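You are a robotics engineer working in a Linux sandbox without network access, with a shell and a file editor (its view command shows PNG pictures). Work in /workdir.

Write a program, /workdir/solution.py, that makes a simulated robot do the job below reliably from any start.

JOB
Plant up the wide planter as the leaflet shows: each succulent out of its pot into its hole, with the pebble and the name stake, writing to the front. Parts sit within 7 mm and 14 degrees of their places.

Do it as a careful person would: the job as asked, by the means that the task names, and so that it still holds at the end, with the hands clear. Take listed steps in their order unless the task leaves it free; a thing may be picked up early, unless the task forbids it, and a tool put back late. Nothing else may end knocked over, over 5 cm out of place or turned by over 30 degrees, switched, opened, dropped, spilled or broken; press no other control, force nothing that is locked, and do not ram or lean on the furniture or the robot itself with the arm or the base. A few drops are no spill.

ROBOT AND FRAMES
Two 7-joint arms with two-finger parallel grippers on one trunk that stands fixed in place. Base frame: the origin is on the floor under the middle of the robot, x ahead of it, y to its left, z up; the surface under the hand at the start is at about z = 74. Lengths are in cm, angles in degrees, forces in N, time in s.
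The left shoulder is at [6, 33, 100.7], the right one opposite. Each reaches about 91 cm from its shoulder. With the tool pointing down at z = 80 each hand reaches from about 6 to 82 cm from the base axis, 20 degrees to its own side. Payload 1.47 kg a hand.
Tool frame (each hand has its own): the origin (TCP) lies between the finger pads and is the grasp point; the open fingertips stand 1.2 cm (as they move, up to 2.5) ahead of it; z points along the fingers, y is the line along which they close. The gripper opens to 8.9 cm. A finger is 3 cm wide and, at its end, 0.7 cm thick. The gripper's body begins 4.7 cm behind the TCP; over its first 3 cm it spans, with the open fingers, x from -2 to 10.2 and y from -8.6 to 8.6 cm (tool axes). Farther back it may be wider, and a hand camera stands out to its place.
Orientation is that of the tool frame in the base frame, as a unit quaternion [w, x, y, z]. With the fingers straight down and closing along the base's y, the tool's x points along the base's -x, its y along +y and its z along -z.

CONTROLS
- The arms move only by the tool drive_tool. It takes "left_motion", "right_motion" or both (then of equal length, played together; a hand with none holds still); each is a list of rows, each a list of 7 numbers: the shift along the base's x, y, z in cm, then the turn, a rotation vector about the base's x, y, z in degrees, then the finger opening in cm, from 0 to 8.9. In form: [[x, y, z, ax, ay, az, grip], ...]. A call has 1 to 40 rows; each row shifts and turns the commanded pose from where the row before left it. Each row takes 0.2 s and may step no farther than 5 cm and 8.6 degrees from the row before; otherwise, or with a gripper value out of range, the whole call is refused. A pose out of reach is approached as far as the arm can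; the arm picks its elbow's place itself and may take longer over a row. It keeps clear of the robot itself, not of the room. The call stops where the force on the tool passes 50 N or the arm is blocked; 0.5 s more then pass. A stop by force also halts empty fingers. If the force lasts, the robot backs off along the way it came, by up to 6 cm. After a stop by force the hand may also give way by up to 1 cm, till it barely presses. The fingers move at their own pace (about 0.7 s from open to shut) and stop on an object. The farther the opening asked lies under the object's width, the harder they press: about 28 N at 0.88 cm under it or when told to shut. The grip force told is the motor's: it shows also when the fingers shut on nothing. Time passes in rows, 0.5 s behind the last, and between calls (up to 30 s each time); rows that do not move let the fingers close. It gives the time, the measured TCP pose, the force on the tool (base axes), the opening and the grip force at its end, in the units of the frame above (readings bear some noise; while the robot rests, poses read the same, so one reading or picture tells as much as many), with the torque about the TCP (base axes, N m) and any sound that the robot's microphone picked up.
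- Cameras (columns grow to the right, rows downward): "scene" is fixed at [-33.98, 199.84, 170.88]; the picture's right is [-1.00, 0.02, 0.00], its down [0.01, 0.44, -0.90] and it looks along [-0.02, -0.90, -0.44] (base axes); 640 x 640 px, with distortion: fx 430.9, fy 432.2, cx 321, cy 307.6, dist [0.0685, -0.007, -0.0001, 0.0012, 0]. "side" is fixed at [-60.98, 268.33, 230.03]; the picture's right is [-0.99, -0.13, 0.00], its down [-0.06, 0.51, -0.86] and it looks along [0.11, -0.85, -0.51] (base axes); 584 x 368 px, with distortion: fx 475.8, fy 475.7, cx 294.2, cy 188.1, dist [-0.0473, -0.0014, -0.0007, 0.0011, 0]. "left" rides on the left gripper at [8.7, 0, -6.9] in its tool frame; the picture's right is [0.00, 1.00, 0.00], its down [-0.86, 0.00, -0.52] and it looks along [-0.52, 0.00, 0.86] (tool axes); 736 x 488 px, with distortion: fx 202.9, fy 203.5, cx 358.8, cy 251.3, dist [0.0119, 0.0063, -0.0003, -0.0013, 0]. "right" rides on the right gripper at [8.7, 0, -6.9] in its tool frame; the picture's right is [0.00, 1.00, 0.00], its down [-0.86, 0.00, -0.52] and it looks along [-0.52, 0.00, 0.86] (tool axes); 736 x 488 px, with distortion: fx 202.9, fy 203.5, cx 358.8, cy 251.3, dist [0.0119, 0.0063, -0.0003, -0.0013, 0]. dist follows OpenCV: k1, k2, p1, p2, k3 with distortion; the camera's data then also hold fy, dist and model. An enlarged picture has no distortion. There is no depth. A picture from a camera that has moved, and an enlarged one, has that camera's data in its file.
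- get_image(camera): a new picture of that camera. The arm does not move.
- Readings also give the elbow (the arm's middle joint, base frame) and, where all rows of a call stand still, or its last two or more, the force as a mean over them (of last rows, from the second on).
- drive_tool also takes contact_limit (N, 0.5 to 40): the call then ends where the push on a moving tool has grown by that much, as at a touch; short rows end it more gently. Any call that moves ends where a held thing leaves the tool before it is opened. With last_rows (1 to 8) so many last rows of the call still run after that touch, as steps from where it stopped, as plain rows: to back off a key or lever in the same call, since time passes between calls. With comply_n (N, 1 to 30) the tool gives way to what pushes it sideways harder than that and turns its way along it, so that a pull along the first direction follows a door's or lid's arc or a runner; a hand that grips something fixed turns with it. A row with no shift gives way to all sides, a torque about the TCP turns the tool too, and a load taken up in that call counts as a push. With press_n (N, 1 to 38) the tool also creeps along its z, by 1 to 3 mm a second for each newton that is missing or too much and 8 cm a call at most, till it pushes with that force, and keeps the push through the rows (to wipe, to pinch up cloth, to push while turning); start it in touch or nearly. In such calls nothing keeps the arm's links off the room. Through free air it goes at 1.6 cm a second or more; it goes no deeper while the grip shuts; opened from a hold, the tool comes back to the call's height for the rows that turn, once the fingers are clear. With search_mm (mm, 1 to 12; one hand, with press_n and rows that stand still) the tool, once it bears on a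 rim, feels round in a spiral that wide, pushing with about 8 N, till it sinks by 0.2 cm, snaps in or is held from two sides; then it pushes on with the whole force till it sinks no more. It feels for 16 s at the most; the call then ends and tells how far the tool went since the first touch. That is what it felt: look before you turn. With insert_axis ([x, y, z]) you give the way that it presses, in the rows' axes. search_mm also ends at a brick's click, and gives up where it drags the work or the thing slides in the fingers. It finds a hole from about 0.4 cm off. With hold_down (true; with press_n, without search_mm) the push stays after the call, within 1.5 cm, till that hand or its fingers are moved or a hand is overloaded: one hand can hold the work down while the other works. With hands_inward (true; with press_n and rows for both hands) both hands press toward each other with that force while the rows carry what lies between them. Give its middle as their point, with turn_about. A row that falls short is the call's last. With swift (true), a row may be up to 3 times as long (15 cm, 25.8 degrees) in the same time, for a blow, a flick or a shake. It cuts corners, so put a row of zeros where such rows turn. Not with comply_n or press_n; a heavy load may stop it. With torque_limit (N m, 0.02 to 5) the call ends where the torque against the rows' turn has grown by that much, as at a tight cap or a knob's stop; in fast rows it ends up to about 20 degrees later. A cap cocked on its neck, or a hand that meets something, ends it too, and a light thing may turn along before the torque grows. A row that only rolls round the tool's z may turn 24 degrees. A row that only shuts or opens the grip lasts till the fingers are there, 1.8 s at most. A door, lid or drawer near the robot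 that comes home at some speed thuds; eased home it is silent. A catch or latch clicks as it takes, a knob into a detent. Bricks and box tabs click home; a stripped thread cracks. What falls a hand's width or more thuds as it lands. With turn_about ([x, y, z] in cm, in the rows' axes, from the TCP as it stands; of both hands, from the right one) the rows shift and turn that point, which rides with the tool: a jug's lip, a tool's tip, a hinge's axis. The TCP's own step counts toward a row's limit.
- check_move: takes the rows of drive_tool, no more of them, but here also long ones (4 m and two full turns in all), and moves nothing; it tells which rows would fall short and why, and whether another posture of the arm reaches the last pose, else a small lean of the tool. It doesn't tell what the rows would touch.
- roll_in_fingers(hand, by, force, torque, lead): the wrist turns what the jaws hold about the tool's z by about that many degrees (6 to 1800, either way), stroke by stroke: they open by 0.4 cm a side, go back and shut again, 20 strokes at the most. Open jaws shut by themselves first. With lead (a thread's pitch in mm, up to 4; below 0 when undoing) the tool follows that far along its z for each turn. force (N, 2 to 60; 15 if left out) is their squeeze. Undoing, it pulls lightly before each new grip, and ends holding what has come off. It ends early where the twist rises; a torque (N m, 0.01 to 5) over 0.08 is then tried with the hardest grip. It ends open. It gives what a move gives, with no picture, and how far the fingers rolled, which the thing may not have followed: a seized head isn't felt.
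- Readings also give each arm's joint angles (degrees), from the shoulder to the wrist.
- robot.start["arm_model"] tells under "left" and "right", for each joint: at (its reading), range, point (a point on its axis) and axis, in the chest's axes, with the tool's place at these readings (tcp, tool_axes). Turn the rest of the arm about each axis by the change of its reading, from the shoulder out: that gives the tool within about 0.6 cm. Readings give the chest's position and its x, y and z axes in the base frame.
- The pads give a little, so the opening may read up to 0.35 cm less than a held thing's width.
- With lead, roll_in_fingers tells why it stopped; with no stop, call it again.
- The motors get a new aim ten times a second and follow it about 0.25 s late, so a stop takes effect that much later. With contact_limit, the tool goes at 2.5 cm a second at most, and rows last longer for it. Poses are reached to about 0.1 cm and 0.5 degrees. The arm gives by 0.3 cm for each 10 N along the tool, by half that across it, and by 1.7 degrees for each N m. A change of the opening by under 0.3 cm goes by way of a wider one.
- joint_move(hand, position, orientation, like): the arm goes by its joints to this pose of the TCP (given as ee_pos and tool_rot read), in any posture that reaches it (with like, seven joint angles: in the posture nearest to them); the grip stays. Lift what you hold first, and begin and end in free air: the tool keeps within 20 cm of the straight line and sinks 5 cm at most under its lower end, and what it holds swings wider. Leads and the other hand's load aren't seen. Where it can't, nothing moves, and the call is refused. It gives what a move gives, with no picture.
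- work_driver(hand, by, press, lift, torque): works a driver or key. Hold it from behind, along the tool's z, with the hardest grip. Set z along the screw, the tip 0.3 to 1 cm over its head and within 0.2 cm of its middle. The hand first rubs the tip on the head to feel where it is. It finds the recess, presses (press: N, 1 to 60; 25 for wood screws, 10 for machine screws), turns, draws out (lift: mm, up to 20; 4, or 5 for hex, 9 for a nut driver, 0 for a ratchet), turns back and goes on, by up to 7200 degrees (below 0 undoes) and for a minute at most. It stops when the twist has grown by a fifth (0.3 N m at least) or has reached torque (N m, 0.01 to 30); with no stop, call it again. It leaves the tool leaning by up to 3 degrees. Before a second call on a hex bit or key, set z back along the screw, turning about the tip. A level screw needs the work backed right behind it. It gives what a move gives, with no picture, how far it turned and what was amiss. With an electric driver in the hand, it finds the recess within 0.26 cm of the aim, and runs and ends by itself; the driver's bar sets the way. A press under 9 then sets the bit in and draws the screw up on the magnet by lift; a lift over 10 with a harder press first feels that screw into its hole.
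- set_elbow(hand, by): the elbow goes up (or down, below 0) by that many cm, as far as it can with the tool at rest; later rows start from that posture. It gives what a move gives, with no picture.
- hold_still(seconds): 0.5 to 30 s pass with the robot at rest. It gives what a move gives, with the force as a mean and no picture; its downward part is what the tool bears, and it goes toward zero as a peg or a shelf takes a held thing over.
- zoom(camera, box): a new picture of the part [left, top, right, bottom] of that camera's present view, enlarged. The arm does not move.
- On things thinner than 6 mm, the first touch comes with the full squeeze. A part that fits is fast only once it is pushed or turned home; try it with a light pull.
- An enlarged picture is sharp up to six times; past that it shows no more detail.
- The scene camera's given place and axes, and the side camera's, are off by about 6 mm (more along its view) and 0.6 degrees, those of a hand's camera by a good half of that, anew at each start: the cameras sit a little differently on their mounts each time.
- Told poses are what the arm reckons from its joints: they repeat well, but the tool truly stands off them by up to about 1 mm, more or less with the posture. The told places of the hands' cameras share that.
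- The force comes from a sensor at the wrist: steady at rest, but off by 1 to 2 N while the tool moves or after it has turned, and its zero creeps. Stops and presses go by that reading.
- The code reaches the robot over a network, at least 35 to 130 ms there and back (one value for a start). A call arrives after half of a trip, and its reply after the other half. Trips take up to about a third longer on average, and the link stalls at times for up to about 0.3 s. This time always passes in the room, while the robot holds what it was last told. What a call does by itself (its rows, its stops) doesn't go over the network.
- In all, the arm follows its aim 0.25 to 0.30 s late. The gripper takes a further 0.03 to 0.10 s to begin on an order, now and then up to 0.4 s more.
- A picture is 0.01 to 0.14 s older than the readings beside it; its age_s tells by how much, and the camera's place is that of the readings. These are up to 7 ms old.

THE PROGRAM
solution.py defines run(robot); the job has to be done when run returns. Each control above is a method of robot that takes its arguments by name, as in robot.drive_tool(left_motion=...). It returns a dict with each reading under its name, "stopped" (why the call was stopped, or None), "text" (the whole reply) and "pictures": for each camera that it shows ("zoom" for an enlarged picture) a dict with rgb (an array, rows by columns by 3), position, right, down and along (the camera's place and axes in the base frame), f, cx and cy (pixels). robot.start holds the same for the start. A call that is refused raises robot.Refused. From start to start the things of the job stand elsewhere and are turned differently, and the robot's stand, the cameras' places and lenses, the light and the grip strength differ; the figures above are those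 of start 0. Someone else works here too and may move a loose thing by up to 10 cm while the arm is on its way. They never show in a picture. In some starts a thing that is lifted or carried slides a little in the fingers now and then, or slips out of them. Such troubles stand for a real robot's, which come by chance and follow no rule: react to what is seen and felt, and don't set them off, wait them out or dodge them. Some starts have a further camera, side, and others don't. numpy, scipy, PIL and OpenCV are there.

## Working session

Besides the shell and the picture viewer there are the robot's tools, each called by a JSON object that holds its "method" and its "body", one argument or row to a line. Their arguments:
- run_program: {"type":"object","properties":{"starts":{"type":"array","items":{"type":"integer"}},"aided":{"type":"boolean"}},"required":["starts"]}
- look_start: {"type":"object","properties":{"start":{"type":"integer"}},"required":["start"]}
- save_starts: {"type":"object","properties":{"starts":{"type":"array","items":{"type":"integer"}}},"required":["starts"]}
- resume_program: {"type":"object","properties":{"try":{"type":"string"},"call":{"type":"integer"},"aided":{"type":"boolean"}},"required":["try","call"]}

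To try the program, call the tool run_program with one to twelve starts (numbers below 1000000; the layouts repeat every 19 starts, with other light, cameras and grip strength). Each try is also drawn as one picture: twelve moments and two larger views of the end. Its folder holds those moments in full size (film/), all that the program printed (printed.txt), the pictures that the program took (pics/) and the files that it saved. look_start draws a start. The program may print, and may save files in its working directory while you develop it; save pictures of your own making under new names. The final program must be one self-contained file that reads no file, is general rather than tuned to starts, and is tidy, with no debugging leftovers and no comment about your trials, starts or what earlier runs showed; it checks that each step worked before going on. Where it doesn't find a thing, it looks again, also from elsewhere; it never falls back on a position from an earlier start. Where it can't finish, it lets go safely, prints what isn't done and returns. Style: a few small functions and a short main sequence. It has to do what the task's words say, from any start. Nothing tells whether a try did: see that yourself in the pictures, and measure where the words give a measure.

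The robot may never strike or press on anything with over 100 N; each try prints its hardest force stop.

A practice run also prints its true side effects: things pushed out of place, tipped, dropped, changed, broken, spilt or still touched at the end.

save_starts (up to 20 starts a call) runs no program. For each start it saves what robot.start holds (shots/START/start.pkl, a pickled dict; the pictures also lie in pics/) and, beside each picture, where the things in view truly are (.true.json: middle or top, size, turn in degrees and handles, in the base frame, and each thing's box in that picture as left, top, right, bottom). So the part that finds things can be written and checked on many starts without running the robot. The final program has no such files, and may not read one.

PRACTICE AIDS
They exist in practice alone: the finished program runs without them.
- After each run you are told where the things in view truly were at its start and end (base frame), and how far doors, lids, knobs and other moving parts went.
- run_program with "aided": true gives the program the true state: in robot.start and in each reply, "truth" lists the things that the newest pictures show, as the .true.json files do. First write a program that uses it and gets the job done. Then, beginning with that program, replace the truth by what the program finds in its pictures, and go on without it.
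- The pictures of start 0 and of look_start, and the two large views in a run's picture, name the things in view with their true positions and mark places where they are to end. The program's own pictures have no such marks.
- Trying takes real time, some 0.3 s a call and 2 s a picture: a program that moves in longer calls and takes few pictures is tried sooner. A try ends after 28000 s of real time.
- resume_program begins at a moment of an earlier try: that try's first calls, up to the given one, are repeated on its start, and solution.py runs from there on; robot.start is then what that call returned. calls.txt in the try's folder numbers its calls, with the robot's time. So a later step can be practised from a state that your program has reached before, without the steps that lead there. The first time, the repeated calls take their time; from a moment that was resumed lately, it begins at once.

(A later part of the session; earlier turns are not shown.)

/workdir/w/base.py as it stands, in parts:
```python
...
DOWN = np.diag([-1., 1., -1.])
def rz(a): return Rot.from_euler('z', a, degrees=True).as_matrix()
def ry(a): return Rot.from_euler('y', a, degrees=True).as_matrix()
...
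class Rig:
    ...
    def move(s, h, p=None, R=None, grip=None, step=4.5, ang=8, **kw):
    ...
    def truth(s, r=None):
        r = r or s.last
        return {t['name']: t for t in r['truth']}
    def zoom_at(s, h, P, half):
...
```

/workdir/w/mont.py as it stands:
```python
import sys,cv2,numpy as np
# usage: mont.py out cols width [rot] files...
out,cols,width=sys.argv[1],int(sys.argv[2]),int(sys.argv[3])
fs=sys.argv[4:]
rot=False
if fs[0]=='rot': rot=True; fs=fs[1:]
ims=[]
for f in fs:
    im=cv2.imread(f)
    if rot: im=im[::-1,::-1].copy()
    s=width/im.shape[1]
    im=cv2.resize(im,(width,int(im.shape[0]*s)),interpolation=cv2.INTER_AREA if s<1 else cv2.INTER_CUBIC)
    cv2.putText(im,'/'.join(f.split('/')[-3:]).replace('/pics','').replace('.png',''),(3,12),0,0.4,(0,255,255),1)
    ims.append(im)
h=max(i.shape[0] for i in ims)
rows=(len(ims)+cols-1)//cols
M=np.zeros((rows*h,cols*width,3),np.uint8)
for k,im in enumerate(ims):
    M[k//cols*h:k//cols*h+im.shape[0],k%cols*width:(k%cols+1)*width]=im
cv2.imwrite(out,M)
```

{"method": "run_program", "body": {
  "starts": [0],
  "aided": true
}}

```text
start 0: the program ran to its end; ended at 49 s after 47 calls; force stops 0; side effects: bowl ghost is still touched; picture: runs/003_start0/film.png
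truly, at the start (base frame, cm): white ghost plant middle [64.2, 24.8, 79.4], turned -89.0 degrees; coppertone sedum middle [45.3, 19.5, 78.2], turned -105.0 degrees; purple aeonium middle [45.6, 11.9, 78.2], turned -94.0 degrees; dwarf aloe middle [72.9, 19.7, 78.6], turned 90.0 degrees; pink echeveria middle [43.6, -40.2, 76.4], turned -83.0 degrees; blue chalk senecio middle [63.9, -38.6, 79.7], turned -90.0 degrees; golden sedum middle [60.5, -46.1, 79.1], turned 161.0 degrees; name stake middle [55.2, -44.5, 79.7], turned -90.0 degrees; river pebble middle [55.0, -38.0, 76.0], turned -90.0 degrees; golden sedum nursery pot middle [55.0, -29.5, 77.8], turned -90.0 degrees; blue chalk senecio nursery pot middle [64.0, -38.5, 77.8], turned -90.0 degrees; three-pot board middle [59.5, -36.5, 75.7], turned -90.0 degrees; pink echeveria nursery pot middle [64.0, -29.5, 77.8], turned -90.0 degrees; dwarf aloe nursery pot middle [55.4, 15.5, 77.8], turned -89.0 degrees; wide planter middle [59.5, -6.5, 77.9], turned -90.0 degrees; purple aeonium nursery pot middle [55.3, 24.5, 77.8], turned -89.0 degrees
truly, at the end (base frame, cm): white ghost plant middle [64.1, 24.7, 87.7], turned -89.0 degrees; coppertone sedum middle [45.6, 19.3, 78.2], turned -104.0 degrees; purple aeonium middle [45.6, 11.9, 78.2], turned -94.0 degrees; dwarf aloe middle [72.9, 19.7, 78.6], turned 90.0 degrees; pink echeveria middle [43.6, -40.2, 76.4], turned -83.0 degrees; blue chalk senecio middle [63.9, -38.6, 79.7], turned -90.0 degrees; golden sedum middle [60.5, -46.1, 79.1], turned 161.0 degrees; name stake middle [55.2, -44.5, 79.7], turned -90.0 degrees; river pebble middle [55.0, -38.0, 76.0], turned -90.0 degrees; white ghost plant nursery pot middle [64.2, 24.6, 77.8], turned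 -89.0 degrees; purple aeonium nursery pot middle [55.3, 24.5, 77.8], turned -89.0 degrees; coppertone sedum nursery pot middle [64.4, 15.7, 77.8], turned -89.0 degrees; blue chalk senecio nursery pot middle [64.0, -38.5, 77.8], turned -90.0 degrees; four-pot board middle [59.9, 20.1, 75.1], turned -89.0 degrees; three-pot board middle [59.5, -36.5, 75.7], turned -90.0 degrees; golden sedum nursery pot middle [55.0, -29.5, 77.8], turned -90.0 degrees
-15 85.0 [45.35, 19.53, 85.06] 0.47 0.0 [0.1, 0.1, -0.1] ('coppertone sedum', [45.3, 19.5, 78.2], -105.0, 0, [74.0, 82.4])
-15 84.4 [45.45, 19.27, 84.91] 0.0 15.3 [-1.1, -1.9, 9.6] ('coppertone sedum', [45.5, 19.6, 78.3], -106.0, 4, [74.0, 82.6])
-15 83.8 [45.15, 19.74, 83.34] 4.31 27.7 [0.2, -0.3, 0.9] ('coppertone sedum', [45.5, 19.6, 78.2], -105.0, 0, [74.0, 82.4])
-15 83.2 [45.36, 19.53, 83.15] 4.31 27.8 [0.2, 0.0, -0.1] ('coppertone sedum', [45.4, 19.5, 78.2], -105.0, 0, [74.0, 82.4])
-15 82.6 [45.3, 19.43, 82.64] 4.31 27.9 [-0.1, 0.0, 0.8] ('coppertone sedum', [45.5, 19.4, 78.2], -106.0, 0, [74.0, 82.4])
-15 82.0 [45.28, 19.57, 81.95] 4.28 27.2 [-0.1, 0.2, 0.0] ('coppertone sedum', [45.5, 19.4, 78.2], -104.0, 0, [74.0, 82.4])
time: 33.3
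left_ee_pos: [45.32, 19.57, 92.02]
left_tool_rot: [-0.002, 0.128, 0.992, -0.002]
left_force: [0.5, 0.4, -0.6]
left_moment: [-0.05, 0.04, -0.01]
left_opening: 4.28
left_finger_force: 28.3
left_joint angles: [103.0, -35.9, -75.4, 130.2, -38.1, 65.8, -146.1]
left_elbow: [14.61, 47.51, 125.21]
right_ee_pos: [55.06, -42.04, 91.98]
right_tool_rot: [-0.002, -0.642, 0.767, 0.001]
right_force: [-2.5, 0.4, 1.2]
right_moment: [0.0, -0.4, -0.06]
right_opening: 8.87
right_finger_force: 0.0
right_joint angles: [-68.7, 17.1, 62.9, 114.3, -17.8, 59.1, 102.7]
right_elbow: [14.29, -41.4, 127.99]
left joints allow a turn about the tool's z of: [40.0, -340.0]
chest position: [0.01, 0.01, 100.7]
chest axes: [[1.0, 0.0, 0.0], [0.0, 1.0, -0.0001], [0.0, 0.0001, 1.0]] ('coppertone sedum', [45.6, 19.4, 88.2], -104.0, 0, [84.1, 92.4])
[64.23, 24.83, 83.69] 4.64 27.8 [-0.4, 0.0, 3.0]
[64.16, 24.8, 83.87] 4.64 27.6 [-0.2, -0.2, 0.1]
[64.26, 24.85, 84.6] 4.64 28.0 [-0.3, -0.2, -0.4]
[64.17, 24.75, 85.53] 4.64 27.6 [-0.2, 0.0, -0.2]
[64.19, 24.83, 86.94] 4.64 27.8 [-0.1, -0.3, -0.4]
[64.19, 24.77, 91.98] 4.64 27.9 [0.0, -0.2, 0.0]
[('white ghost plant', [64.1, 24.7, 87.7], -89.0, 1, [83.4, 91.9]), ('white ghost plant nursery pot', [64.2, 24.6, 77.8], -89.0, 0, [74.9, 80.7])]
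```

```bash
cd /workdir; ls runs/003_start0/pics/*zoom.png | tr '\n' ' '; f=($(ls runs/003_start0/pics/*zoom.png)); python3 w/mont.py /tmp/m.png 2 736 rot ${f[0]} ${f[1]} ${f[2]} ${f[3]} ${f[9]} ${f[10]}
```

```text
runs/003_start0/pics/002_zoom.png runs/003_start0/pics/004_zoom.png runs/003_start0/pics/006_zoom.png runs/003_start0/pics/009_zoom.png runs/003_start0/pics/015_zoom.png runs/003_start0/pics/019_zoom.png runs/003_start0/pics/024_zoom.png runs/003_start0/pics/029_zoom.png runs/003_start0/pics/033_zoom.png runs/003_start0/pics/038_zoom.png runs/003_start0/pics/055_zoom.png 
```

View /tmp/m.png

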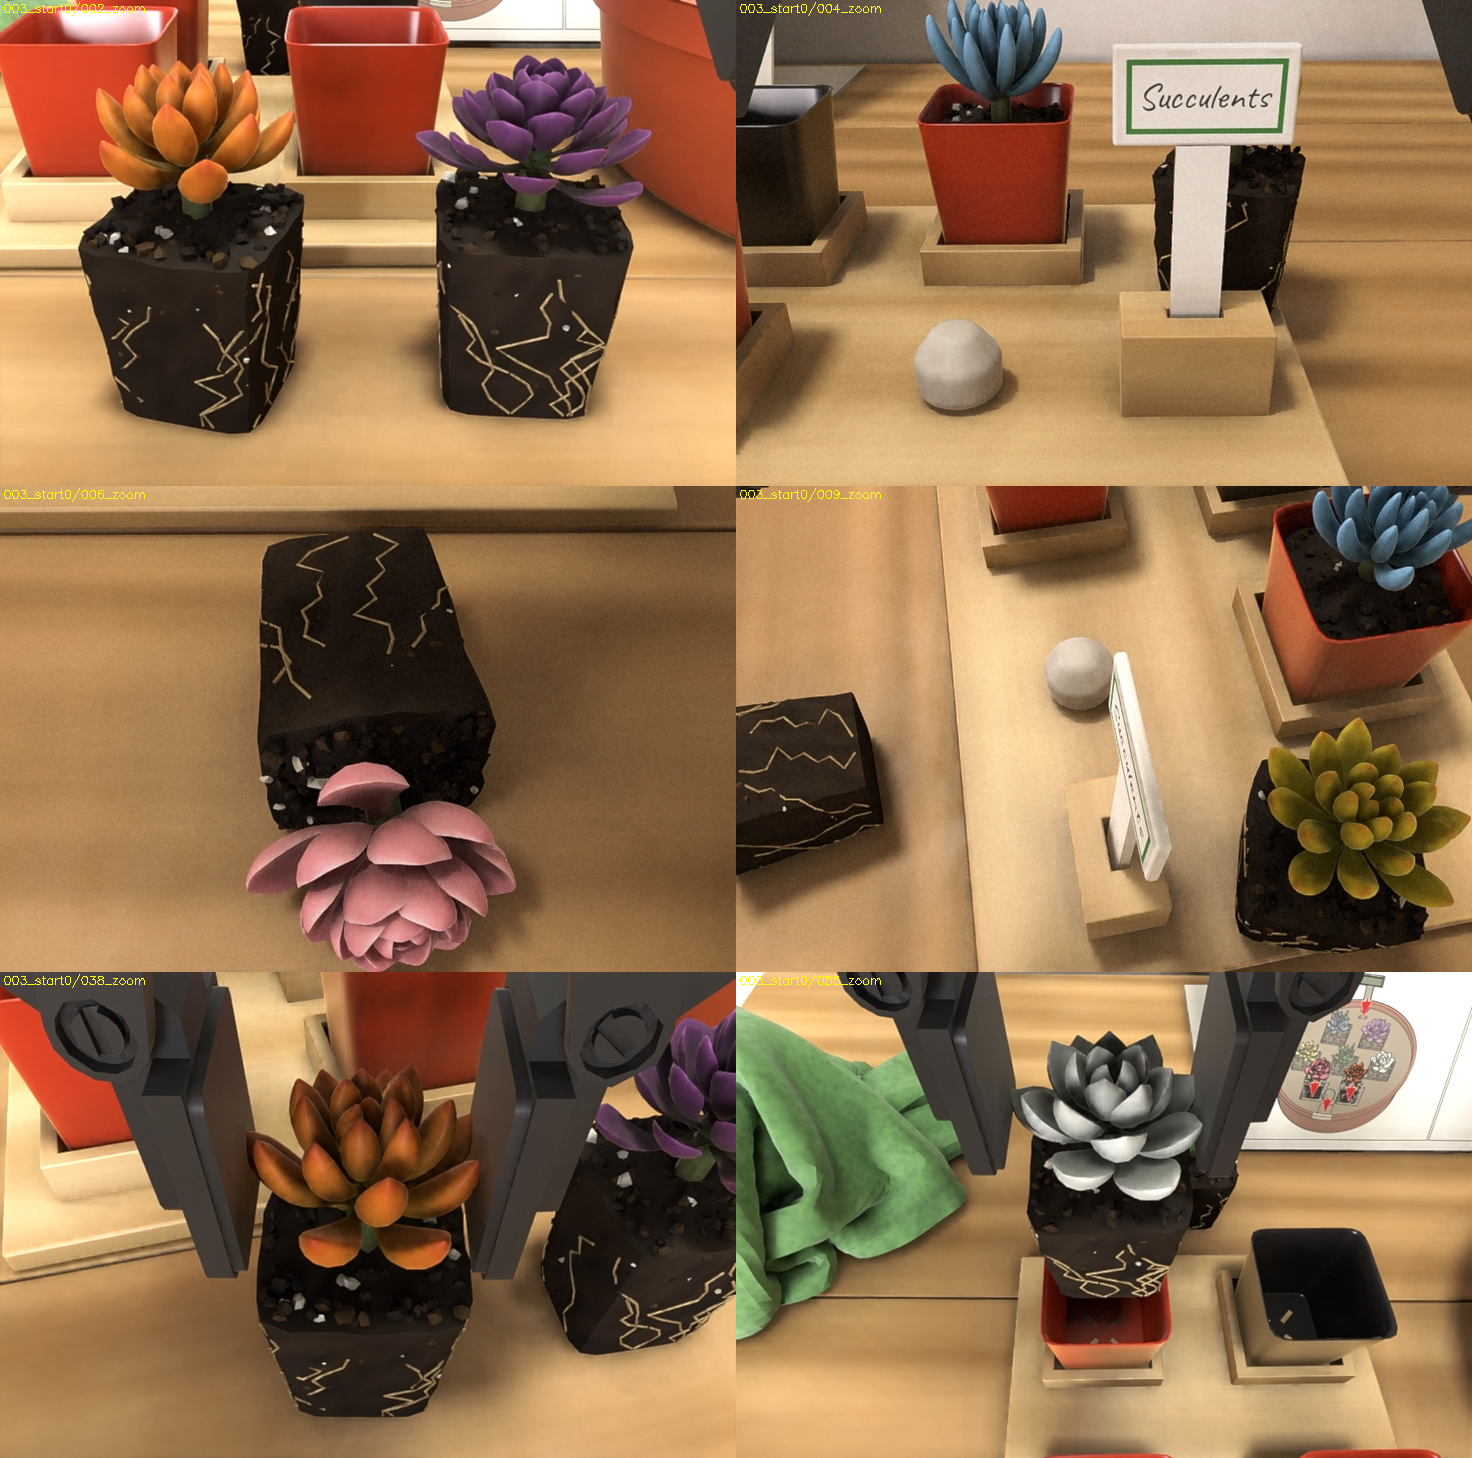

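```bash
cd /workdir; cat >> w/base.py <<'E'
def look_pose(P, dist, yaw, tilt):
    """tool pose whose camera looks at P from dist; yaw 180 = camera on the far side; tilt about tool y"""
    R = rz(yaw) @ ry(tilt) @ DOWN
    along = R @ np.array([-0.517, 0, 0.856])
    return np.array(P) - dist * along - R @ np.array([8.66, 0, -6.93]), R
E
cat w/base.py > solution.py; cat >> solution.py <<'E'
import time
def run(robot):
    g = Rig(robot)
    T = g.truth()
    t0=time.time()
    r = robot.check_move(left_motion=[[0,0,0,0,0,90,8],[0,0,0,0,0,90,8],[20,10,-20,0,0,0,8],[30,0,0,0,0,0,8]]); print({k:v for k,v in r.items() if k!='truth'})
    r = robot.check_move(left_motion=[[0,0,0,0,0,90,8]]); print({k:v for k,v in r.items() if k!='truth'})
    r = robot.check_move(left_motion=[[0,0,0,0,0,-120,8]]); print({k:v for k,v in r.items() if k!='truth'})
    r = robot.check_move(left_motion=[[0,-50,0,0,0,0,8]]); print({k:v for k,v in r.items() if k!='truth'})
    print(time.time()-t0)
    c = np.array(T['wide planter']['centre']); c[2] = 81
    g.move('left', [40, 30, 104], rz(90) @ DOWN); g.move('left', [40, 30, 104], rz(180) @ DOWN)
    g.move('right', [40, -33, 104], rz(-90) @ DOWN); g.move('right', [40, -33, 104], rz(-180) @ DOWN)
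    def view(h, P, d, yaw, tilt, half):
        p, R = look_pose(P, d, yaw, tilt)
        r = g.move(h, p, R)
        print(h, np.round(p,1), yaw, tilt, r[h+'_ee_pos'], r[h+'_joint angles'], r[h+'_elbow'], [l for l in r['text'].split('\n') if 'reach' in l])
        g.zoom_at(h, P, half)
    for yaw, tilt, d in ((180,31,30),(225,31,30),(270,20,30),(300,0,30),(210,60,30),(135,15,30),(90,10,30),(180,10,26)):
        view('right', c, d, yaw, tilt, 15)
    view('right', c + [10.5,0,0], 17, 180, 31, 3.5)
    view('right', c + [-10,0,0], 17, 180, 31, 3.5)
    view('right', c + [-10,0,0], 20, 180, 70, 5)
    view('right', c + [0,0,0], 17, 180, 31, 4)
    b = np.array(T['three-pot board']['centre']); b[2] = 77
    for yaw, tilt, d in ((180,31,30),(180,70,32),(180,5,30),(270,0,30),(135,15,30)):
        view('right', b, d, yaw, tilt, 12)
    view('right', [55,-30,76], 40, 180, 45, 12); robot.get_image(camera='right')
    view('right', [75,-30,95], 40, 180, 100, 12); robot.get_image(camera='right')
    g.move('right', [40, -40, 104], rz(-180) @ DOWN)
    for yaw, tilt, d in ((180,31,30),(135,31,30),(90,20,30),(60,0,30),(150,60,30),(225,15,30),(180,10,26)):
        view('left', c, d, yaw, tilt, 15)
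    b = np.array([59.9,20.1,77])
    for yaw, tilt, d in ((180,31,30),(180,70,32),(180,5,30),(270,0,30),(135,15,30)):
        view('left', b, d, yaw, tilt, 12)
    view('left', [55,25,76], 40, 180, 45, 12); robot.get_image(camera='left')
    print(time.time()-t0)
E
```

```text
(no output)
```

{"method": "run_program", "body": {
  "starts": [0],
  "aided": true
}}

```text
start 0: the program ran to its end; ended at 90 s after 76 calls; force stops 0; side effects: none; picture: runs/004_start0/film.png
truly, at the start (base frame, cm): white ghost plant middle [64.2, 24.8, 79.4], turned -89.0 degrees; coppertone sedum middle [45.3, 19.5, 78.2], turned -105.0 degrees; purple aeonium middle [45.6, 11.9, 78.2], turned -94.0 degrees; dwarf aloe middle [72.9, 19.7, 78.6], turned 90.0 degrees; pink echeveria middle [43.6, -40.2, 76.4], turned -83.0 degrees; blue chalk senecio middle [63.9, -38.6, 79.7], turned -90.0 degrees; golden sedum middle [60.5, -46.1, 79.1], turned 161.0 degrees; name stake middle [55.2, -44.5, 79.7], turned -90.0 degrees; river pebble middle [55.0, -38.0, 76.0], turned -90.0 degrees; golden sedum nursery pot middle [55.0, -29.5, 77.8], turned -90.0 degrees; blue chalk senecio nursery pot middle [64.0, -38.5, 77.8], turned -90.0 degrees; three-pot board middle [59.5, -36.5, 75.7], turned -90.0 degrees; pink echeveria nursery pot middle [64.0, -29.5, 77.8], turned -90.0 degrees; dwarf aloe nursery pot middle [55.4, 15.5, 77.8], turned -89.0 degrees; wide planter middle [59.5, -6.5, 77.9], turned -90.0 degrees; purple aeonium nursery pot middle [55.3, 24.5, 77.8], turned -89.0 degrees
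truly, at the end (base frame, cm): white ghost plant middle [64.2, 24.8, 79.4], turned -89.0 degrees; coppertone sedum middle [45.3, 19.5, 78.2], turned -105.0 degrees; purple aeonium middle [45.6, 11.9, 78.2], turned -94.0 degrees; dwarf aloe middle [72.9, 19.7, 78.6], turned 90.0 degrees; pink echeveria middle [43.6, -40.2, 76.4], turned -83.0 degrees; blue chalk senecio middle [63.9, -38.6, 79.7], turned -90.0 degrees; golden sedum middle [60.5, -46.1, 79.1], turned 161.0 degrees; name stake middle [55.2, -44.5, 79.7], turned -90.0 degrees; river pebble middle [55.0, -38.0, 76.0], turned -90.0 degrees; purple aeonium nursery pot middle [55.3, 24.5, 77.8], turned -89.0 degrees; dwarf aloe nursery pot middle [55.4, 15.5, 77.8], turned -89.0 degrees; golden sedum nursery pot middle [55.0, -29.5, 77.8], turned -90.0 degrees; white ghost plant nursery pot middle [64.2, 24.7, 77.8], turned -89.0 degrees; four-pot board middle [59.9, 20.1, 75.1], turned -89.0 degrees; coppertone sedum nursery pot middle [64.4, 15.7, 77.8], turned -89.0 degrees; three-pot board middle [59.5, -36.5, 75.7], turned -90.0 degrees
70 [43.03, -36.49, 91.37] [-34.0, -38.5, 36.4, 174.5, 161.7, 35.9, -145.8] [-4.6, -22.09, 126.33] []
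right [ 64.7 -36.5  96.3] 180 5 [51.77, -36.46, 93.29] [-0.9, -10.7, 8.5, 146.1, 100.6, -4.1, -94.1] [5.7, -32.2, 130.5] ["right hand out of reach, approached as far as the arm can: row 4 (row 4: the arm can't take that pose from this posture; short by 0.9 cm and 3.0 degrees)"]
right [ 59.5 -29.6  95.8] 270 0 [59.52, -29.77, 95.95] [-12.8, 13.4, 18.1, 102.3, -4.8, 64.8, -83.4] [17.69, -34.01, 128.0] []
right [ 60.7 -37.7  96.9] 135 15 [60.62, -37.71, 96.64] [-5.8, 7.4, 4.5, 111.5, -13.9, 51.0, 51.7] [15.01, -33.5, 129.09] []
right [ 44.2 -30.  103.8] 180 45 [44.29, -30.12, 103.94] [7.5, -48.9, -3.6, 164.3, -16.2, 20.0, 16.8] [-12.42, -35.72, 123.91] []
right [ 46.  -30.  102.1] 180 100 [46.03, -29.93, 102.12] [24.6, -36.8, -21.1, 177.6, -174.6, 64.1, 164.0] [-5.6, -40.39, 127.11] []
left [ 55.7  -6.5 100.6] 180 31 [55.65, -6.56, 100.52] [10.1, 19.7, 39.8, 98.4, -45.3, 51.7, 70.1] [18.91, 27.31, 126.91] []
left [ 56.8  -3.8 100.6] 135 31 [56.89, -3.84, 100.61] [-21.9, 19.6, 61.4, 109.7, -22.0, 30.9, 4.1] [19.09, 33.3, 127.51] []
left [ 59.5  -6.5 101. ] 90 20 [59.38, -6.51, 100.93] [-7.9, 45.6, 63.9, 73.0, -27.0, 69.0, -41.5] [29.01, 31.4, 119.51] []
left [ 56.1 -12.4  99.8] 60 0 [56.17, -12.43, 99.74] [28.0, 58.2, 51.0, 32.4, -41.9, 98.9, -66.6] [27.61, 16.91, 113.29] []
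left [48.4 -0.1 96.3] 150 60 [48.46, 0.01, 96.28] [10.3, 6.1, 39.4, 148.4, 32.3, -37.2, -20.2] [12.41, 28.39, 129.4] []
left [ 60.7  -5.3 100.9] 225 15 [60.69, -5.42, 100.89] [66.9, 57.0, -67.8, 48.8, 37.7, 90.8, 66.4] [20.5, 11.29, 115.0] []
left [61.5 -6.5 96.9] 180 10 [61.65, -6.45, 96.95] [68.8, 51.5, -59.5, 63.2, 38.9, 76.4, 18.9] [19.13, 11.7, 116.9] []
left [56.1 20.1 96.6] 180 31 [56.08, 20.26, 96.5] [119.6, 26.0, -104.2, 135.3, 37.6, 24.8, -9.9] [4.6, 20.3, 127.6] []
left [43.4 20.1 91.4] 180 70 [43.42, 19.99, 91.5] [168.2, -29.4, -122.9, 167.4, 45.2, -89.7, -15.0] [23.4, 32.1, 124.79] []
left [65.1 20.1 96.3] 180 5 [65.08, 20.05, 96.2] [59.7, 38.7, -64.5, 87.9, 36.0, 70.6, -8.5] [20.19, 17.99, 122.1] []
left [59.9 27.  95.8] 270 0 [59.97, 26.92, 95.83] [68.1, 45.2, -84.0, 97.9, 46.0, 79.8, 66.6] [18.79, 15.31, 121.0] []
left [61.1 18.9 96.9] 135 15 [61.18, 19.06, 96.82] [67.9, 20.0, -63.1, 107.1, 33.0, 55.0, -53.8] [15.0, 23.4, 127.41] []
left [ 44.2  25.  103.8] 180 45 [44.07, 24.96, 103.72] [32.3, -47.7, -17.8, 159.7, -51.4, 30.6, 51.7] [-8.6, 44.08, 124.1] []
98.22107934951782
```

```bash
cd /workdir; cat runs/004_start0/printed.txt | head -22 | cut -c1-900
```

```text
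{'stopped': None, 'text': 'left hand would fall short: row 4 (row 4: the arm is stretched; short by 14.5 cm and 0.0 degrees; no clear posture reaches the last pose from here)', 'left hand would fall short': 'row 4 (row 4: the arm is stretched; short by 14.5 cm and 0.0 degrees; no clear posture reaches the last pose from here)', 'pictures': {}}
{'stopped': None, 'text': 'every row is in reach', 'every row is in reach': '', 'pictures': {}}
{'stopped': None, 'text': 'left hand would fall short: row 1 (row 1: joint 1, 7 at its end (1 is at the shoulder); short by 0.2 cm and 26.0 degrees; another posture of the arm reaches the last pose)', 'left hand would fall short': 'row 1 (row 1: joint 1, 7 at its end (1 is at the shoulder); short by 0.2 cm and 26.0 degrees; another posture of the arm reaches the last pose)', 'pictures': {}}
{'stopped': None, 'text': 'left hand would fall short: row 1 (row 1: the arm is stretched; short by 24.6 cm and 0.0 degrees; no clear posture reaches the last pose from here)', 'left hand would fall short': 'row 1 (row 1: the arm is stretched; short by 24.6 cm and 0.0 degrees; no clear posture reaches the last pose from here)', 'pictures': {}}
1.77299165725708
right [ 55.7  -6.5 100.6] 180 31 [41.05, -34.82, 103.58] [-141.7, -108.1, 24.9, 118.2, 71.6, 155.1, 175.5] [30.4, -16.6, 96.11] ["right hand out of reach, approached as far as the arm can: row 1 (row 1: the arm would meet the robot's body; short by 2.3 cm and 8.0 degrees)"]
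right [ 56.8  -9.2 100.6] 225 31 [41.05, -34.82, 103.58] [-141.7, -108.1, 24.9, 118.2, 71.6, 155.1, 175.5] [30.4, -16.6, 96.11] ["right hand out of reach, approached as far as the arm can: row 1 (row 1: the arm would meet the robot's body; short by 3.4 cm and 7.0 degrees)"]
right [ 59.5  -6.5 101. ] 270 20 [41.05, -34.82, 103.58] [-141.7, -108.1, 24.9, 118.2, 71.6, 155.1, 175.5] [30.4, -16.6, 96.11] ["right hand out of reach, approached as far as the arm can: row 1 (row 1: the arm would meet the robot's body; short by 4.2 cm and 3.0 degrees)"]
right [56.1 -0.6 99.8] 300 0 [41.05, -34.82, 103.58] [-141.7, -108.1, 24.9, 118.2, 71.6, 155.1, 175.5] [30.4, -16.6, 96.11] ["right hand out of reach, approached as far as the arm can: row 1 (row 1: the arm would meet the robot's body; short by 4.2 cm and 2.0 degrees)"]
right [ 48.4 -12.9  96.3] 210 60 [41.05, -34.82, 103.58] [-141.7, -108.1, 24.9, 118.2, 71.6, 155.1, 175.5] [30.4, -16.6, 96.11] ["right hand out of reach, approached as far as the arm can: row 1 (row 1: the arm would meet the robot's body; short by 2.0 cm and 8.0 degrees)"]
right [ 60.7  -7.7 100.9] 135 15 [41.05, -34.82, 103.58] [-141.7, -108.1, 24.9, 118.2, 71.6, 155.1, 175.5] [30.4, -16.6, 96.11] ["right hand out of reach, approached as far as the arm can: row 1 (row 1: the arm would meet the robot's body; short by 1.8 cm and 8.0 degrees)"]
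right [ 59.5 -10.  100.7] 90 10 [59.54, -10.08, 100.66] [-126.3, -95.8, 34.8, 71.4, 107.4, 136.7, 79.1] [25.89, -10.91, 101.99] []
right [61.5 -6.5 96.9] 180 10 [61.57, -6.37, 96.8] [-124.1, -108.2, 32.7, 87.2, 125.2, 131.7, -3.6] [24.71, -10.4, 95.7] []
right [66.2 -6.5 87.6] 180 31 [66.1, -6.5, 87.7] [-99.8, -115.4, 62.5, 103.3, 117.7, 90.2, -9.1] [15.29, -6.72, 90.29] []
right [45.7 -6.5 87.6] 180 31 [45.74, -6.63, 87.57] [-50.7, -87.0, 83.9, 138.7, 89.2, 60.9, -11.1] [-8.51, -7.1, 102.8] []
right [40.5 -6.5 86.1] 180 70 [40.54, -6.42, 86.14] [-51.9, -53.3, 130.1, 150.8, 77.1, -33.2, 18.3] [-6.61, -10.48, 115.5] []
right [55.7 -6.5 87.6] 180 31 [55.62, -6.5, 87.49] [-78.4, -37.6, 110.5, 126.6, 46.6, 18.9, 1.8] [6.88, -13.09, 122.81] []
right [ 55.7 -36.5  96.6] 180 31 [55.64, -36.52, 96.59] [-61.2, -18.7, 57.0, 139.0, 41.3, 25.1, -34.9] [6.59, -24.99, 129.4] []
right [ 43.  -36.5  91.4] 180 70 [43.03, -36.49, 91.37] [-34.0, -38.5, 36.4, 174.5, 161.7, 35.9, -145.8] [-4.6, -22.09, 126.33] []
right [ 64.7 -36.5  96.3] 180 5 [51.77, -36.46, 93.29] [-0.9, -10.7, 8.5, 146.1, 100.6, -4.1, -94.1] [5.7, -32.2, 130.5] ["right hand out of reach, approached as far as the arm can: row 4 (row 4: the arm can't take that pose from this posture; short by 0.9 cm and 3.0 degrees)"]
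right [ 59.5 -29.6  95.8] 270 0 [59.52, -29.77, 95.95] [-12.8, 13.4, 18.1, 102.3, -4.8, 64.8, -83.4] [17.69, -34.01, 128.0] []
right [ 60.7 -37.7  96.9] 135 15 [60.62, -37.71, 96.64] [-5.8, 7.4, 4.5, 111.5, -13.9, 51.0, 51.7] [15.01, -33.5, 129.09] []
```

```bash
cd /workdir; f=($(ls runs/004_start0/pics/*.png | grep -v 000_)); echo ${#f[@]}; python3 w/mont.py /tmp/m.png 4 400 ${f[@]:6:32}
```

```text
35
```

View /tmp/m.png

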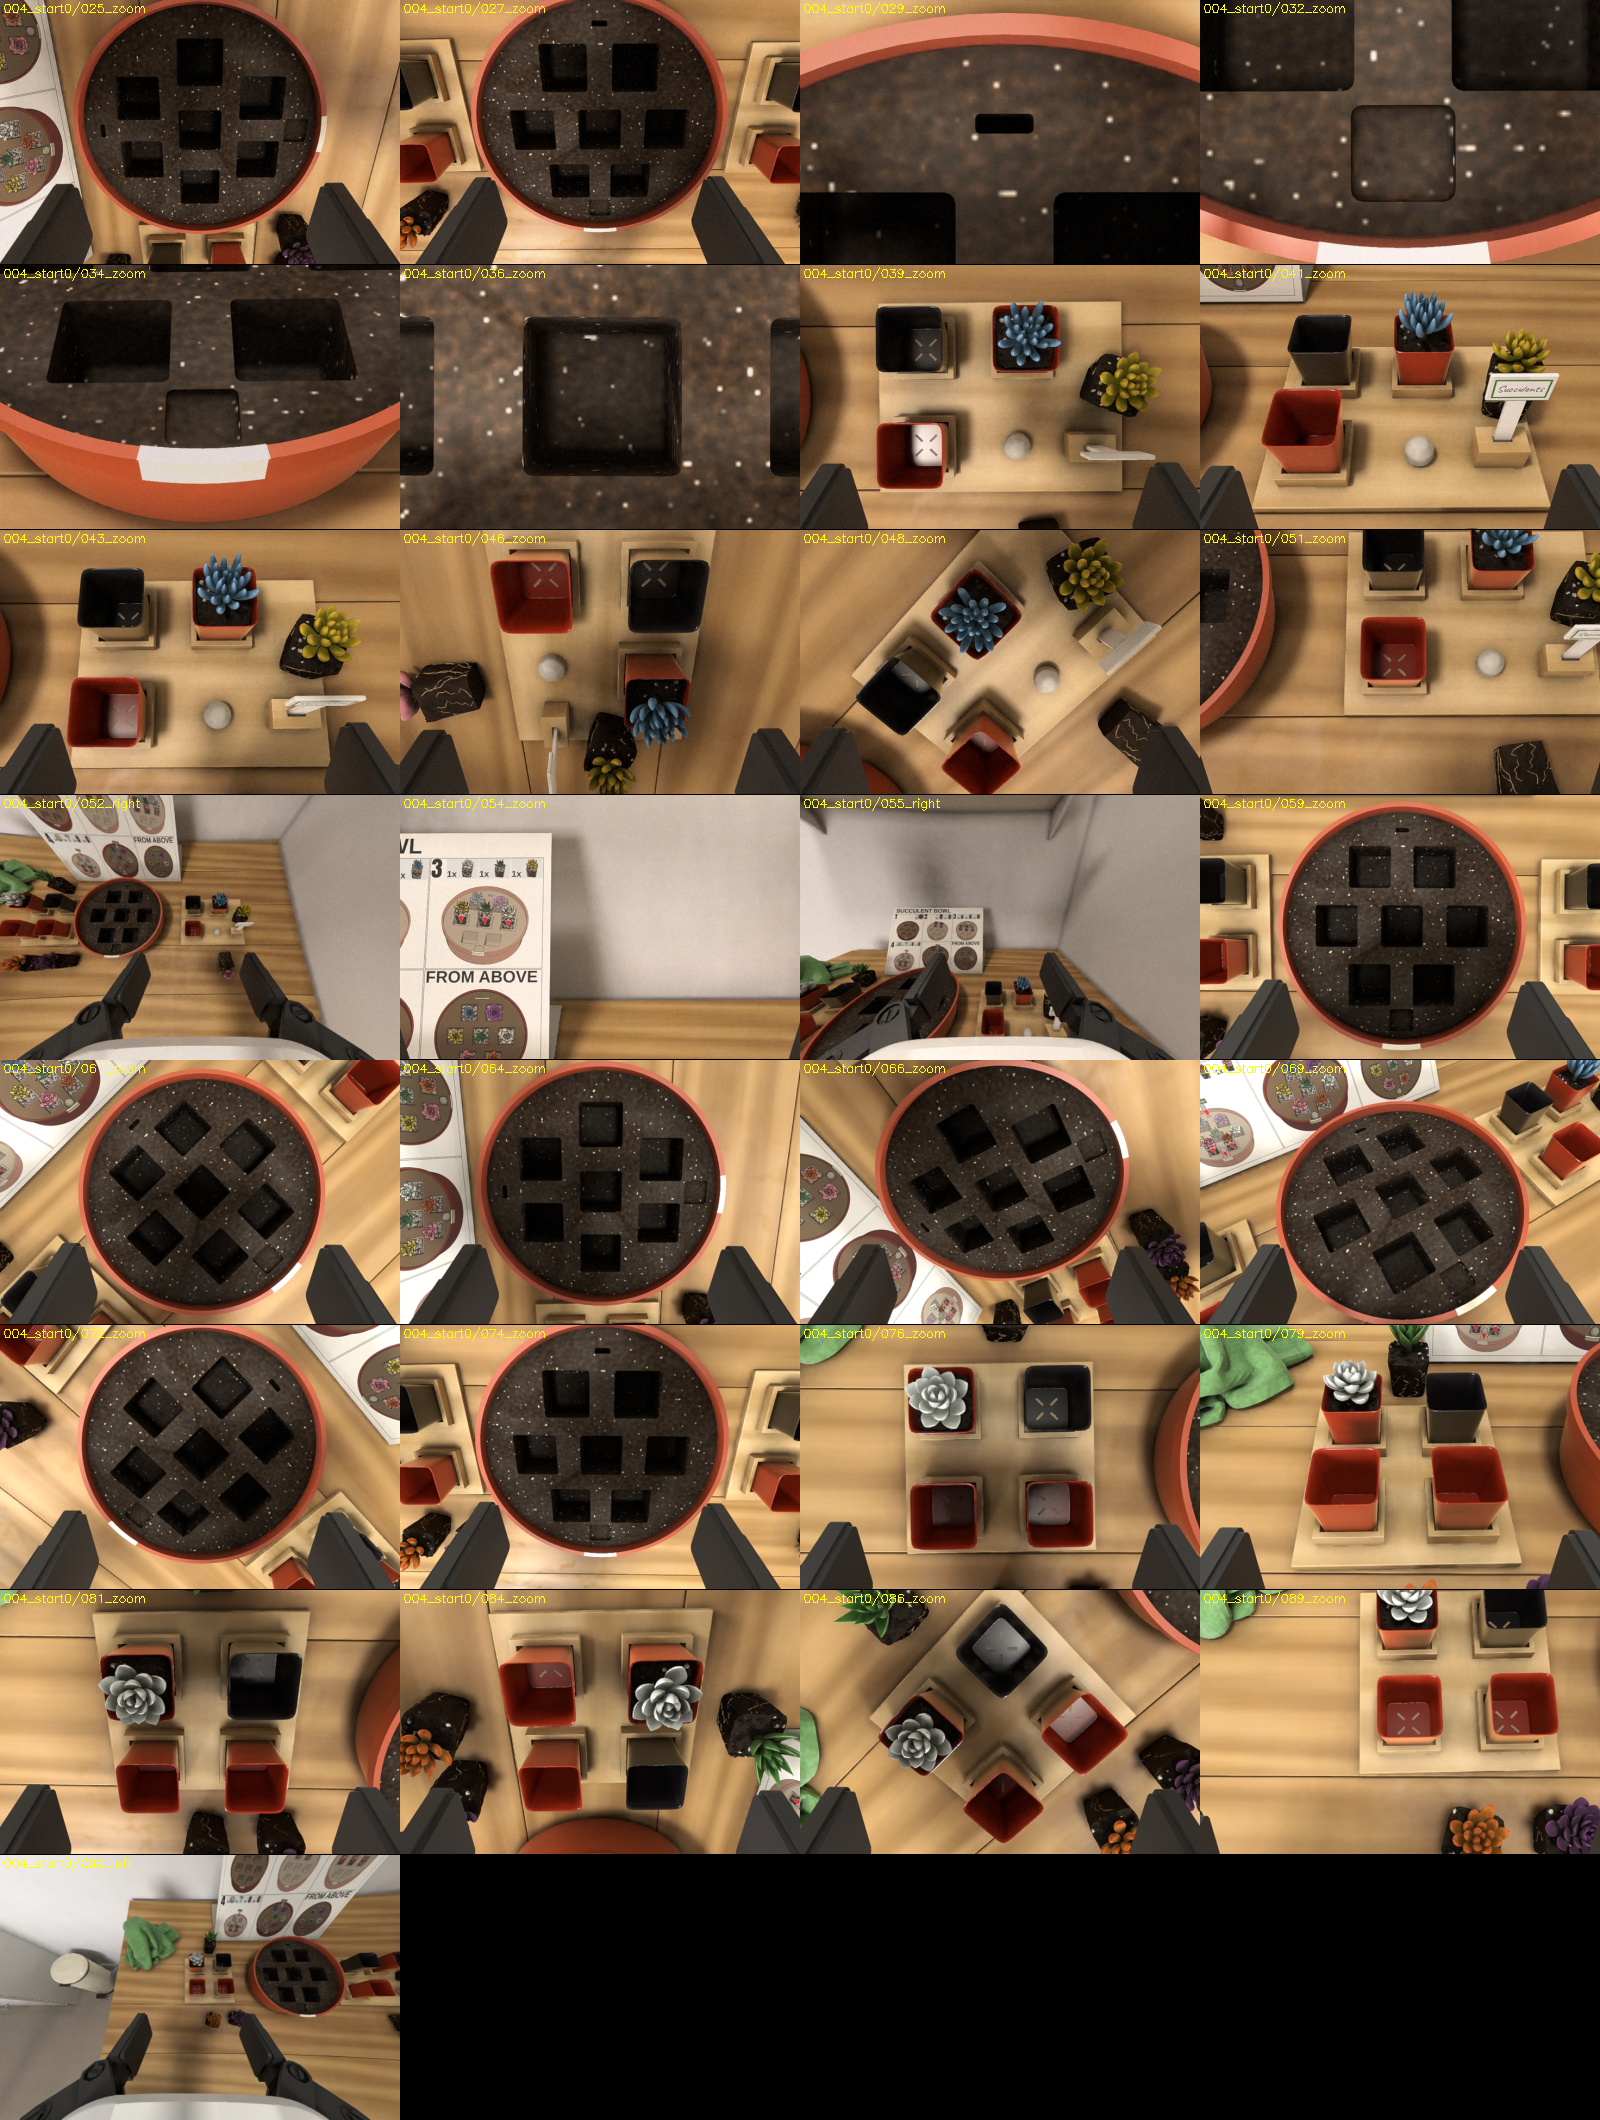

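```bash
cd /workdir; cat > w/cam.py <<'E'
import numpy as np, cv2, json, glob
from scipy.spatial.transform import Rotation as Rot
class V:
    def __init__(s, f):
        j=json.load(open(f[:-4]+'.json')); s.bgr=cv2.imread(f); s.name=f
        s.o0=np.array(j['position']); s.C0=Rot.from_matrix(np.array([j['right'],j['down'],j['along']]).T).as_matrix()
        s.f=np.array([j['f'],j.get('fy',j['f'])]); s.c=np.array([j['cx'],j['cy']]); s.fix(np.zeros(6))
    def fix(s,e):
        s.o=s.o0+s.C0@e[:3]; s.C=s.C0@Rot.from_rotvec(e[3:],degrees=True).as_matrix(); return s
    def proj(s,P):
        v=(np.asarray(P)-s.o)@s.C; return s.c+s.f*v[...,:2]/v[...,2:]
    def ray(s,uv):
        uv=np.asarray(uv,float); d=np.concatenate([(uv-s.c)/s.f,np.ones(uv.shape[:-1]+(1,))],-1)@s.C.T; return d/np.linalg.norm(d,axis=-1,keepdims=True)
    def onz(s,uv,z):
        d=s.ray(uv); return s.o+d*((z-s.o[2])/d[...,2:])
    def plane(s,O,A,B,w,h,res):
        u,v=np.meshgrid(np.arange(-w*res,w*res+1)/res,np.arange(-h*res,h*res+1)/res)
        uv=s.proj(np.array(O)+u[...,None]*np.array(A)+v[...,None]*np.array(B)).astype(np.float32)
        return cv2.remap(s.bgr,uv[...,0],uv[...,1],cv2.INTER_LINEAR)
    def ortho(s,O,w,res): return s.plane(O,[0,-1,0],[-1,0,0],w,w,res)
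def tri(obs):
    A=np.zeros((3,3));b=np.zeros(3)
    for v,uv in obs:
        d=v.ray(uv);M=np.eye(3)-np.outer(d,d);A+=M;b+=M@v.o
    return np.linalg.solve(A,b)
E
cat > w/ba.py <<'E'
from cam import *
from scipy.optimize import least_squares
from scipy.spatial import cKDTree
D='../runs/004_start0/pics/'
vs=[('R',n) for n in (25,27,29,32,34,36)]+[('L',n) for n in (59,61,64,66,69,72,74)]
vs=[(h,V(D+'%03d_zoom.png'%n)) for h,n in vs]
c=np.array([59.5,-6.5,81.2])
for h,v in vs:
    g=cv2.cvtColor(v.bgr,cv2.COLOR_BGR2GRAY).astype(np.float32)
    sc=v.f[0]/np.linalg.norm(v.o-v.onz([368,243],81))
    s=max(.9,0.05*sc)
    d=cv2.GaussianBlur(g,(0,0),s)-cv2.GaussianBlur(g,(0,0),3*s)
    y,x=np.nonzero((d==cv2.dilate(d,np.ones((7,7))))&(d>14))
    k=(x>0)&(y>0)&(x<735)&(y<485);x,y=x[k],y[k]
    uv=np.c_[x+.5*(d[y,x-1]-d[y,x+1])/(d[y,x-1]+d[y,x+1]-2*d[y,x]),y+.5*(d[y-1,x]-d[y+1,x])/(d[y-1,x]+d[y+1,x]-2*d[y,x])]
    v.uv=uv[np.linalg.norm(v.onz(uv,81.2)-c,axis=1)<11.3]
ref=vs[6][1]
def pts(x):
    return [v.fix(x[:6] if h=='L' else x[6:12]).onz(v.uv,x[12])[:,:2] for h,v in vs]
x=np.r_[np.zeros(12),81.2]
for it in range(4):
    P=pts(x);M=[]
    for i,p in enumerate(P):
        d=(P[6][None]-p[:,None]).reshape(-1,2);d=d[np.linalg.norm(d,axis=1)<1.5]
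        n=cKDTree(d).query_ball_point(d,.12,return_length=True);sh=d[n.argmax()]
        dist,j=cKDTree(P[6]).query(p+sh);k=dist<.2;M.append((np.nonzero(k)[0],j[k]))
    def res(x):
        P=pts(x);S=np.zeros_like(P[6]);N=np.zeros(len(S))
        for p,(a,b) in zip(P,M): np.add.at(S,b,p[a]);np.add.at(N,b,1)
        S/=N[:,None]
        res.per=[(p[a]-S[b]) for p,(a,b) in zip(P,M)]
        return np.r_[np.concatenate(res.per).ravel()/.03,x[:12]/.4]
    x=least_squares(res,x,loss='soft_l1').x
    print(x.round(3),[len(a) for a,b in M])
res(x)
for r in res.per: print(np.median(r,0).round(3),r.std(0).round(3))
np.save('mount0.npy',x)
ims=[v.ortho([59.5,-6.5,x[12]],14,36).astype(float) for h,v in vs[6:]]
im=np.median(ims,0); im=(255*(im/255)**.6).astype(np.uint8)
for k in range(-14,15):
    for j in range(-14,15): cv2.circle(im,(504+36*k,504+36*j),1,(0,255,0) if k%5 or j%5 else (255,0,255),-1)
cv2.imwrite('/tmp/m.png',im)
g=np.median(ims,0).mean(2)
def edges(p):
    d=np.gradient(cv2.GaussianBlur(p[None],(0,0),1)[0]);a=abs(d)
    return [(round((504-(i+.5*(a[i-1]-a[i+1])/(a[i-1]+a[i+1]-2*a[i])))/36,2).item(),int(d[i]*3)) for i in range(1,len(a)-1) if a[i]>a[i-1] and a[i]>=a[i+1] and a[i]>1.8]
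for X in (0,6.6,-6.6,10.6,-10.6): print('x',X,edges(np.median(g[int(504-36*X)-5:int(504-36*X)+6],0)))
for Y in (0,3.6,-3.6,7.2): print('y',Y,edges(np.median(g[:,int(504-36*Y)-15:int(504-36*Y)+16],1)))
E
cd w; python3 ba.py
```

```text
[ 4.4000e-02 -1.1900e-01  6.5200e-01 -4.0500e-01 -4.0600e-01  1.2000e-02
 -1.2700e-01 -6.7000e-02  8.4100e-01 -3.9400e-01  1.7500e-01  5.7000e-01
  8.0561e+01] [147, 149, 13, 14, 34, 45, 236, 186, 139, 131, 152, 162, 152]
[ 4.800e-02 -1.220e-01  6.500e-01 -4.110e-01 -4.110e-01 -1.700e-02
 -1.280e-01 -6.500e-02  8.360e-01 -3.890e-01  1.780e-01  5.470e-01
  8.056e+01] [146, 149, 13, 15, 41, 45, 236, 186, 139, 133, 154, 162, 151]
[ 4.800e-02 -1.220e-01  6.500e-01 -4.110e-01 -4.110e-01 -1.700e-02
 -1.280e-01 -6.500e-02  8.360e-01 -3.890e-01  1.780e-01  5.470e-01
  8.056e+01] [146, 149, 13, 15, 41, 45, 236, 186, 139, 133, 154, 162, 151]
[ 4.800e-02 -1.220e-01  6.500e-01 -4.110e-01 -4.110e-01 -1.700e-02
 -1.280e-01 -6.500e-02  8.360e-01 -3.890e-01  1.780e-01  5.470e-01
  8.056e+01] [146, 149, 13, 15, 41, 45, 236, 186, 139, 133, 154, 162, 151]
[ 0.004 -0.003] [0.023 0.024]
[-0.001  0.006] [0.016 0.02 ]
[ 0.015 -0.06 ] [0.012 0.026]
[-0.007 -0.022] [0.038 0.009]
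[ 0.003 -0.03 ] [0.022 0.01 ]
[-0.053  0.027] [0.032 0.026]
[ 0.075 -0.025] [0.026 0.026]
[-0.068  0.039] [0.016 0.018]
[0.081 0.005] [0.018 0.029]
[-0.013 -0.01 ] [0.018 0.018]
[-0.029 -0.068] [0.023 0.025]
[-0.011  0.034] [0.02  0.018]
[-0.03   0.022] [0.014 0.022]
x 0 [(13.95, 9), (13.51, -54), (13.39, -45), (13.04, -5), (12.75, 6), (9.69, -32), (5.93, 5), (5.25, -7), (5.01, 27), (2.52, 16), (2.37, -34), (-2.32, 18), (-4.97, -22), (-9.62, 9), (-12.73, 13), (-13.02, 7), (-13.4, 40), (-13.66, -22), (-13.76, 19)]
x 6.6 [(13.6, 8), (12.34, -11), (11.7, -52), (9.62, 24), (9.49, -20), (8.46, -6), (8.28, 6), (6.28, 17), (6.15, -26), (5.95, -28), (4.52, 5), (3.01, -7), (1.86, -7), (1.74, 5), (1.24, 22), (-1.26, -30), (-5.84, 7), (-5.96, 12), (-8.06, 5), (-8.45, -8), (-10.65, -6), (-10.84, 19), (-11.27, 6), (-11.46, 9), (-11.73, 8), (-12.3, 8)]
x -6.6 [(13.64, -9), (13.22, 16), (12.9, 9), (12.07, -15), (11.85, -22), (11.66, -36), (10.59, 17), (10.41, -11), (6.02, -32), (2.05, -6), (1.33, 25), (-1.18, -28), (-3.46, 6), (-5.12, -8), (-5.9, 23), (-6.83, 17), (-6.93, -22), (-9.04, 17), (-9.16, -27), (-9.75, 5), (-11.66, 49), (-11.96, 10), (-12.31, 6), (-12.57, 17), (-13.3, -55), (-13.43, 12), (-13.67, -69)]
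x 10.6 [(10.47, -6), (8.71, -33), (7.14, -5), (1.53, -5), (0.76, 13), (0.65, -38), (0.52, -9), (-0.71, 20), (-6.3, 5), (-7.12, 15), (-8.14, 15), (-9.27, 5), (-10.25, -12)]
x -10.6 [(12.31, 9), (11.77, 51), (8.92, -16), (8.14, -28), (4.9, 6), (3.85, 21), (3.71, -16), (1.43, -13), (-1.29, 7), (-7.95, 53), (-8.67, 6), (-9.02, -13), (-9.42, 8), (-13.65, -91)]
y 0 [(13.94, -18), (13.64, -11), (12.8, -13), (11.05, -31), (10.57, 27), (9.13, 19), (9.07, 20), (8.93, -29), (2.44, -15), (2.2, -5), (2.11, 6), (2.02, -6), (-2.23, 16), (-6.67, 5), (-9.22, -19), (-11.46, -8), (-11.75, 19), (-12.86, 5), (-13.18, 106), (-13.34, -11), (-13.77, -31), (-13.91, 14)]
y 3.6 [(13.52, -17), (13.22, -18), (12.29, -13), (9.06, -19), (4.4, 24), (-4.16, -16), (-8.86, 20), (-12.7, 41), (-13.01, 22), (-13.53, 13)]
y -3.6 [(13.68, -7), (13.27, -11), (13.06, -19), (12.44, -5), (12.27, -25), (9.04, -13), (8.86, -7), (5.87, 5), (4.35, 24), (-4.2, -6), (-7.18, -5), (-8.88, 24), (-12.12, -5), (-12.77, 58), (-13.16, 6), (-13.69, 9)]
y 7.2 [(13.0, -13), (12.9, 24), (12.38, -22), (11.6, -28), (2.6, -5), (2.45, -16), (0.65, -5), (-2.18, 27), (-11.24, 41), (-11.81, 12), (-13.77, -58)]
```

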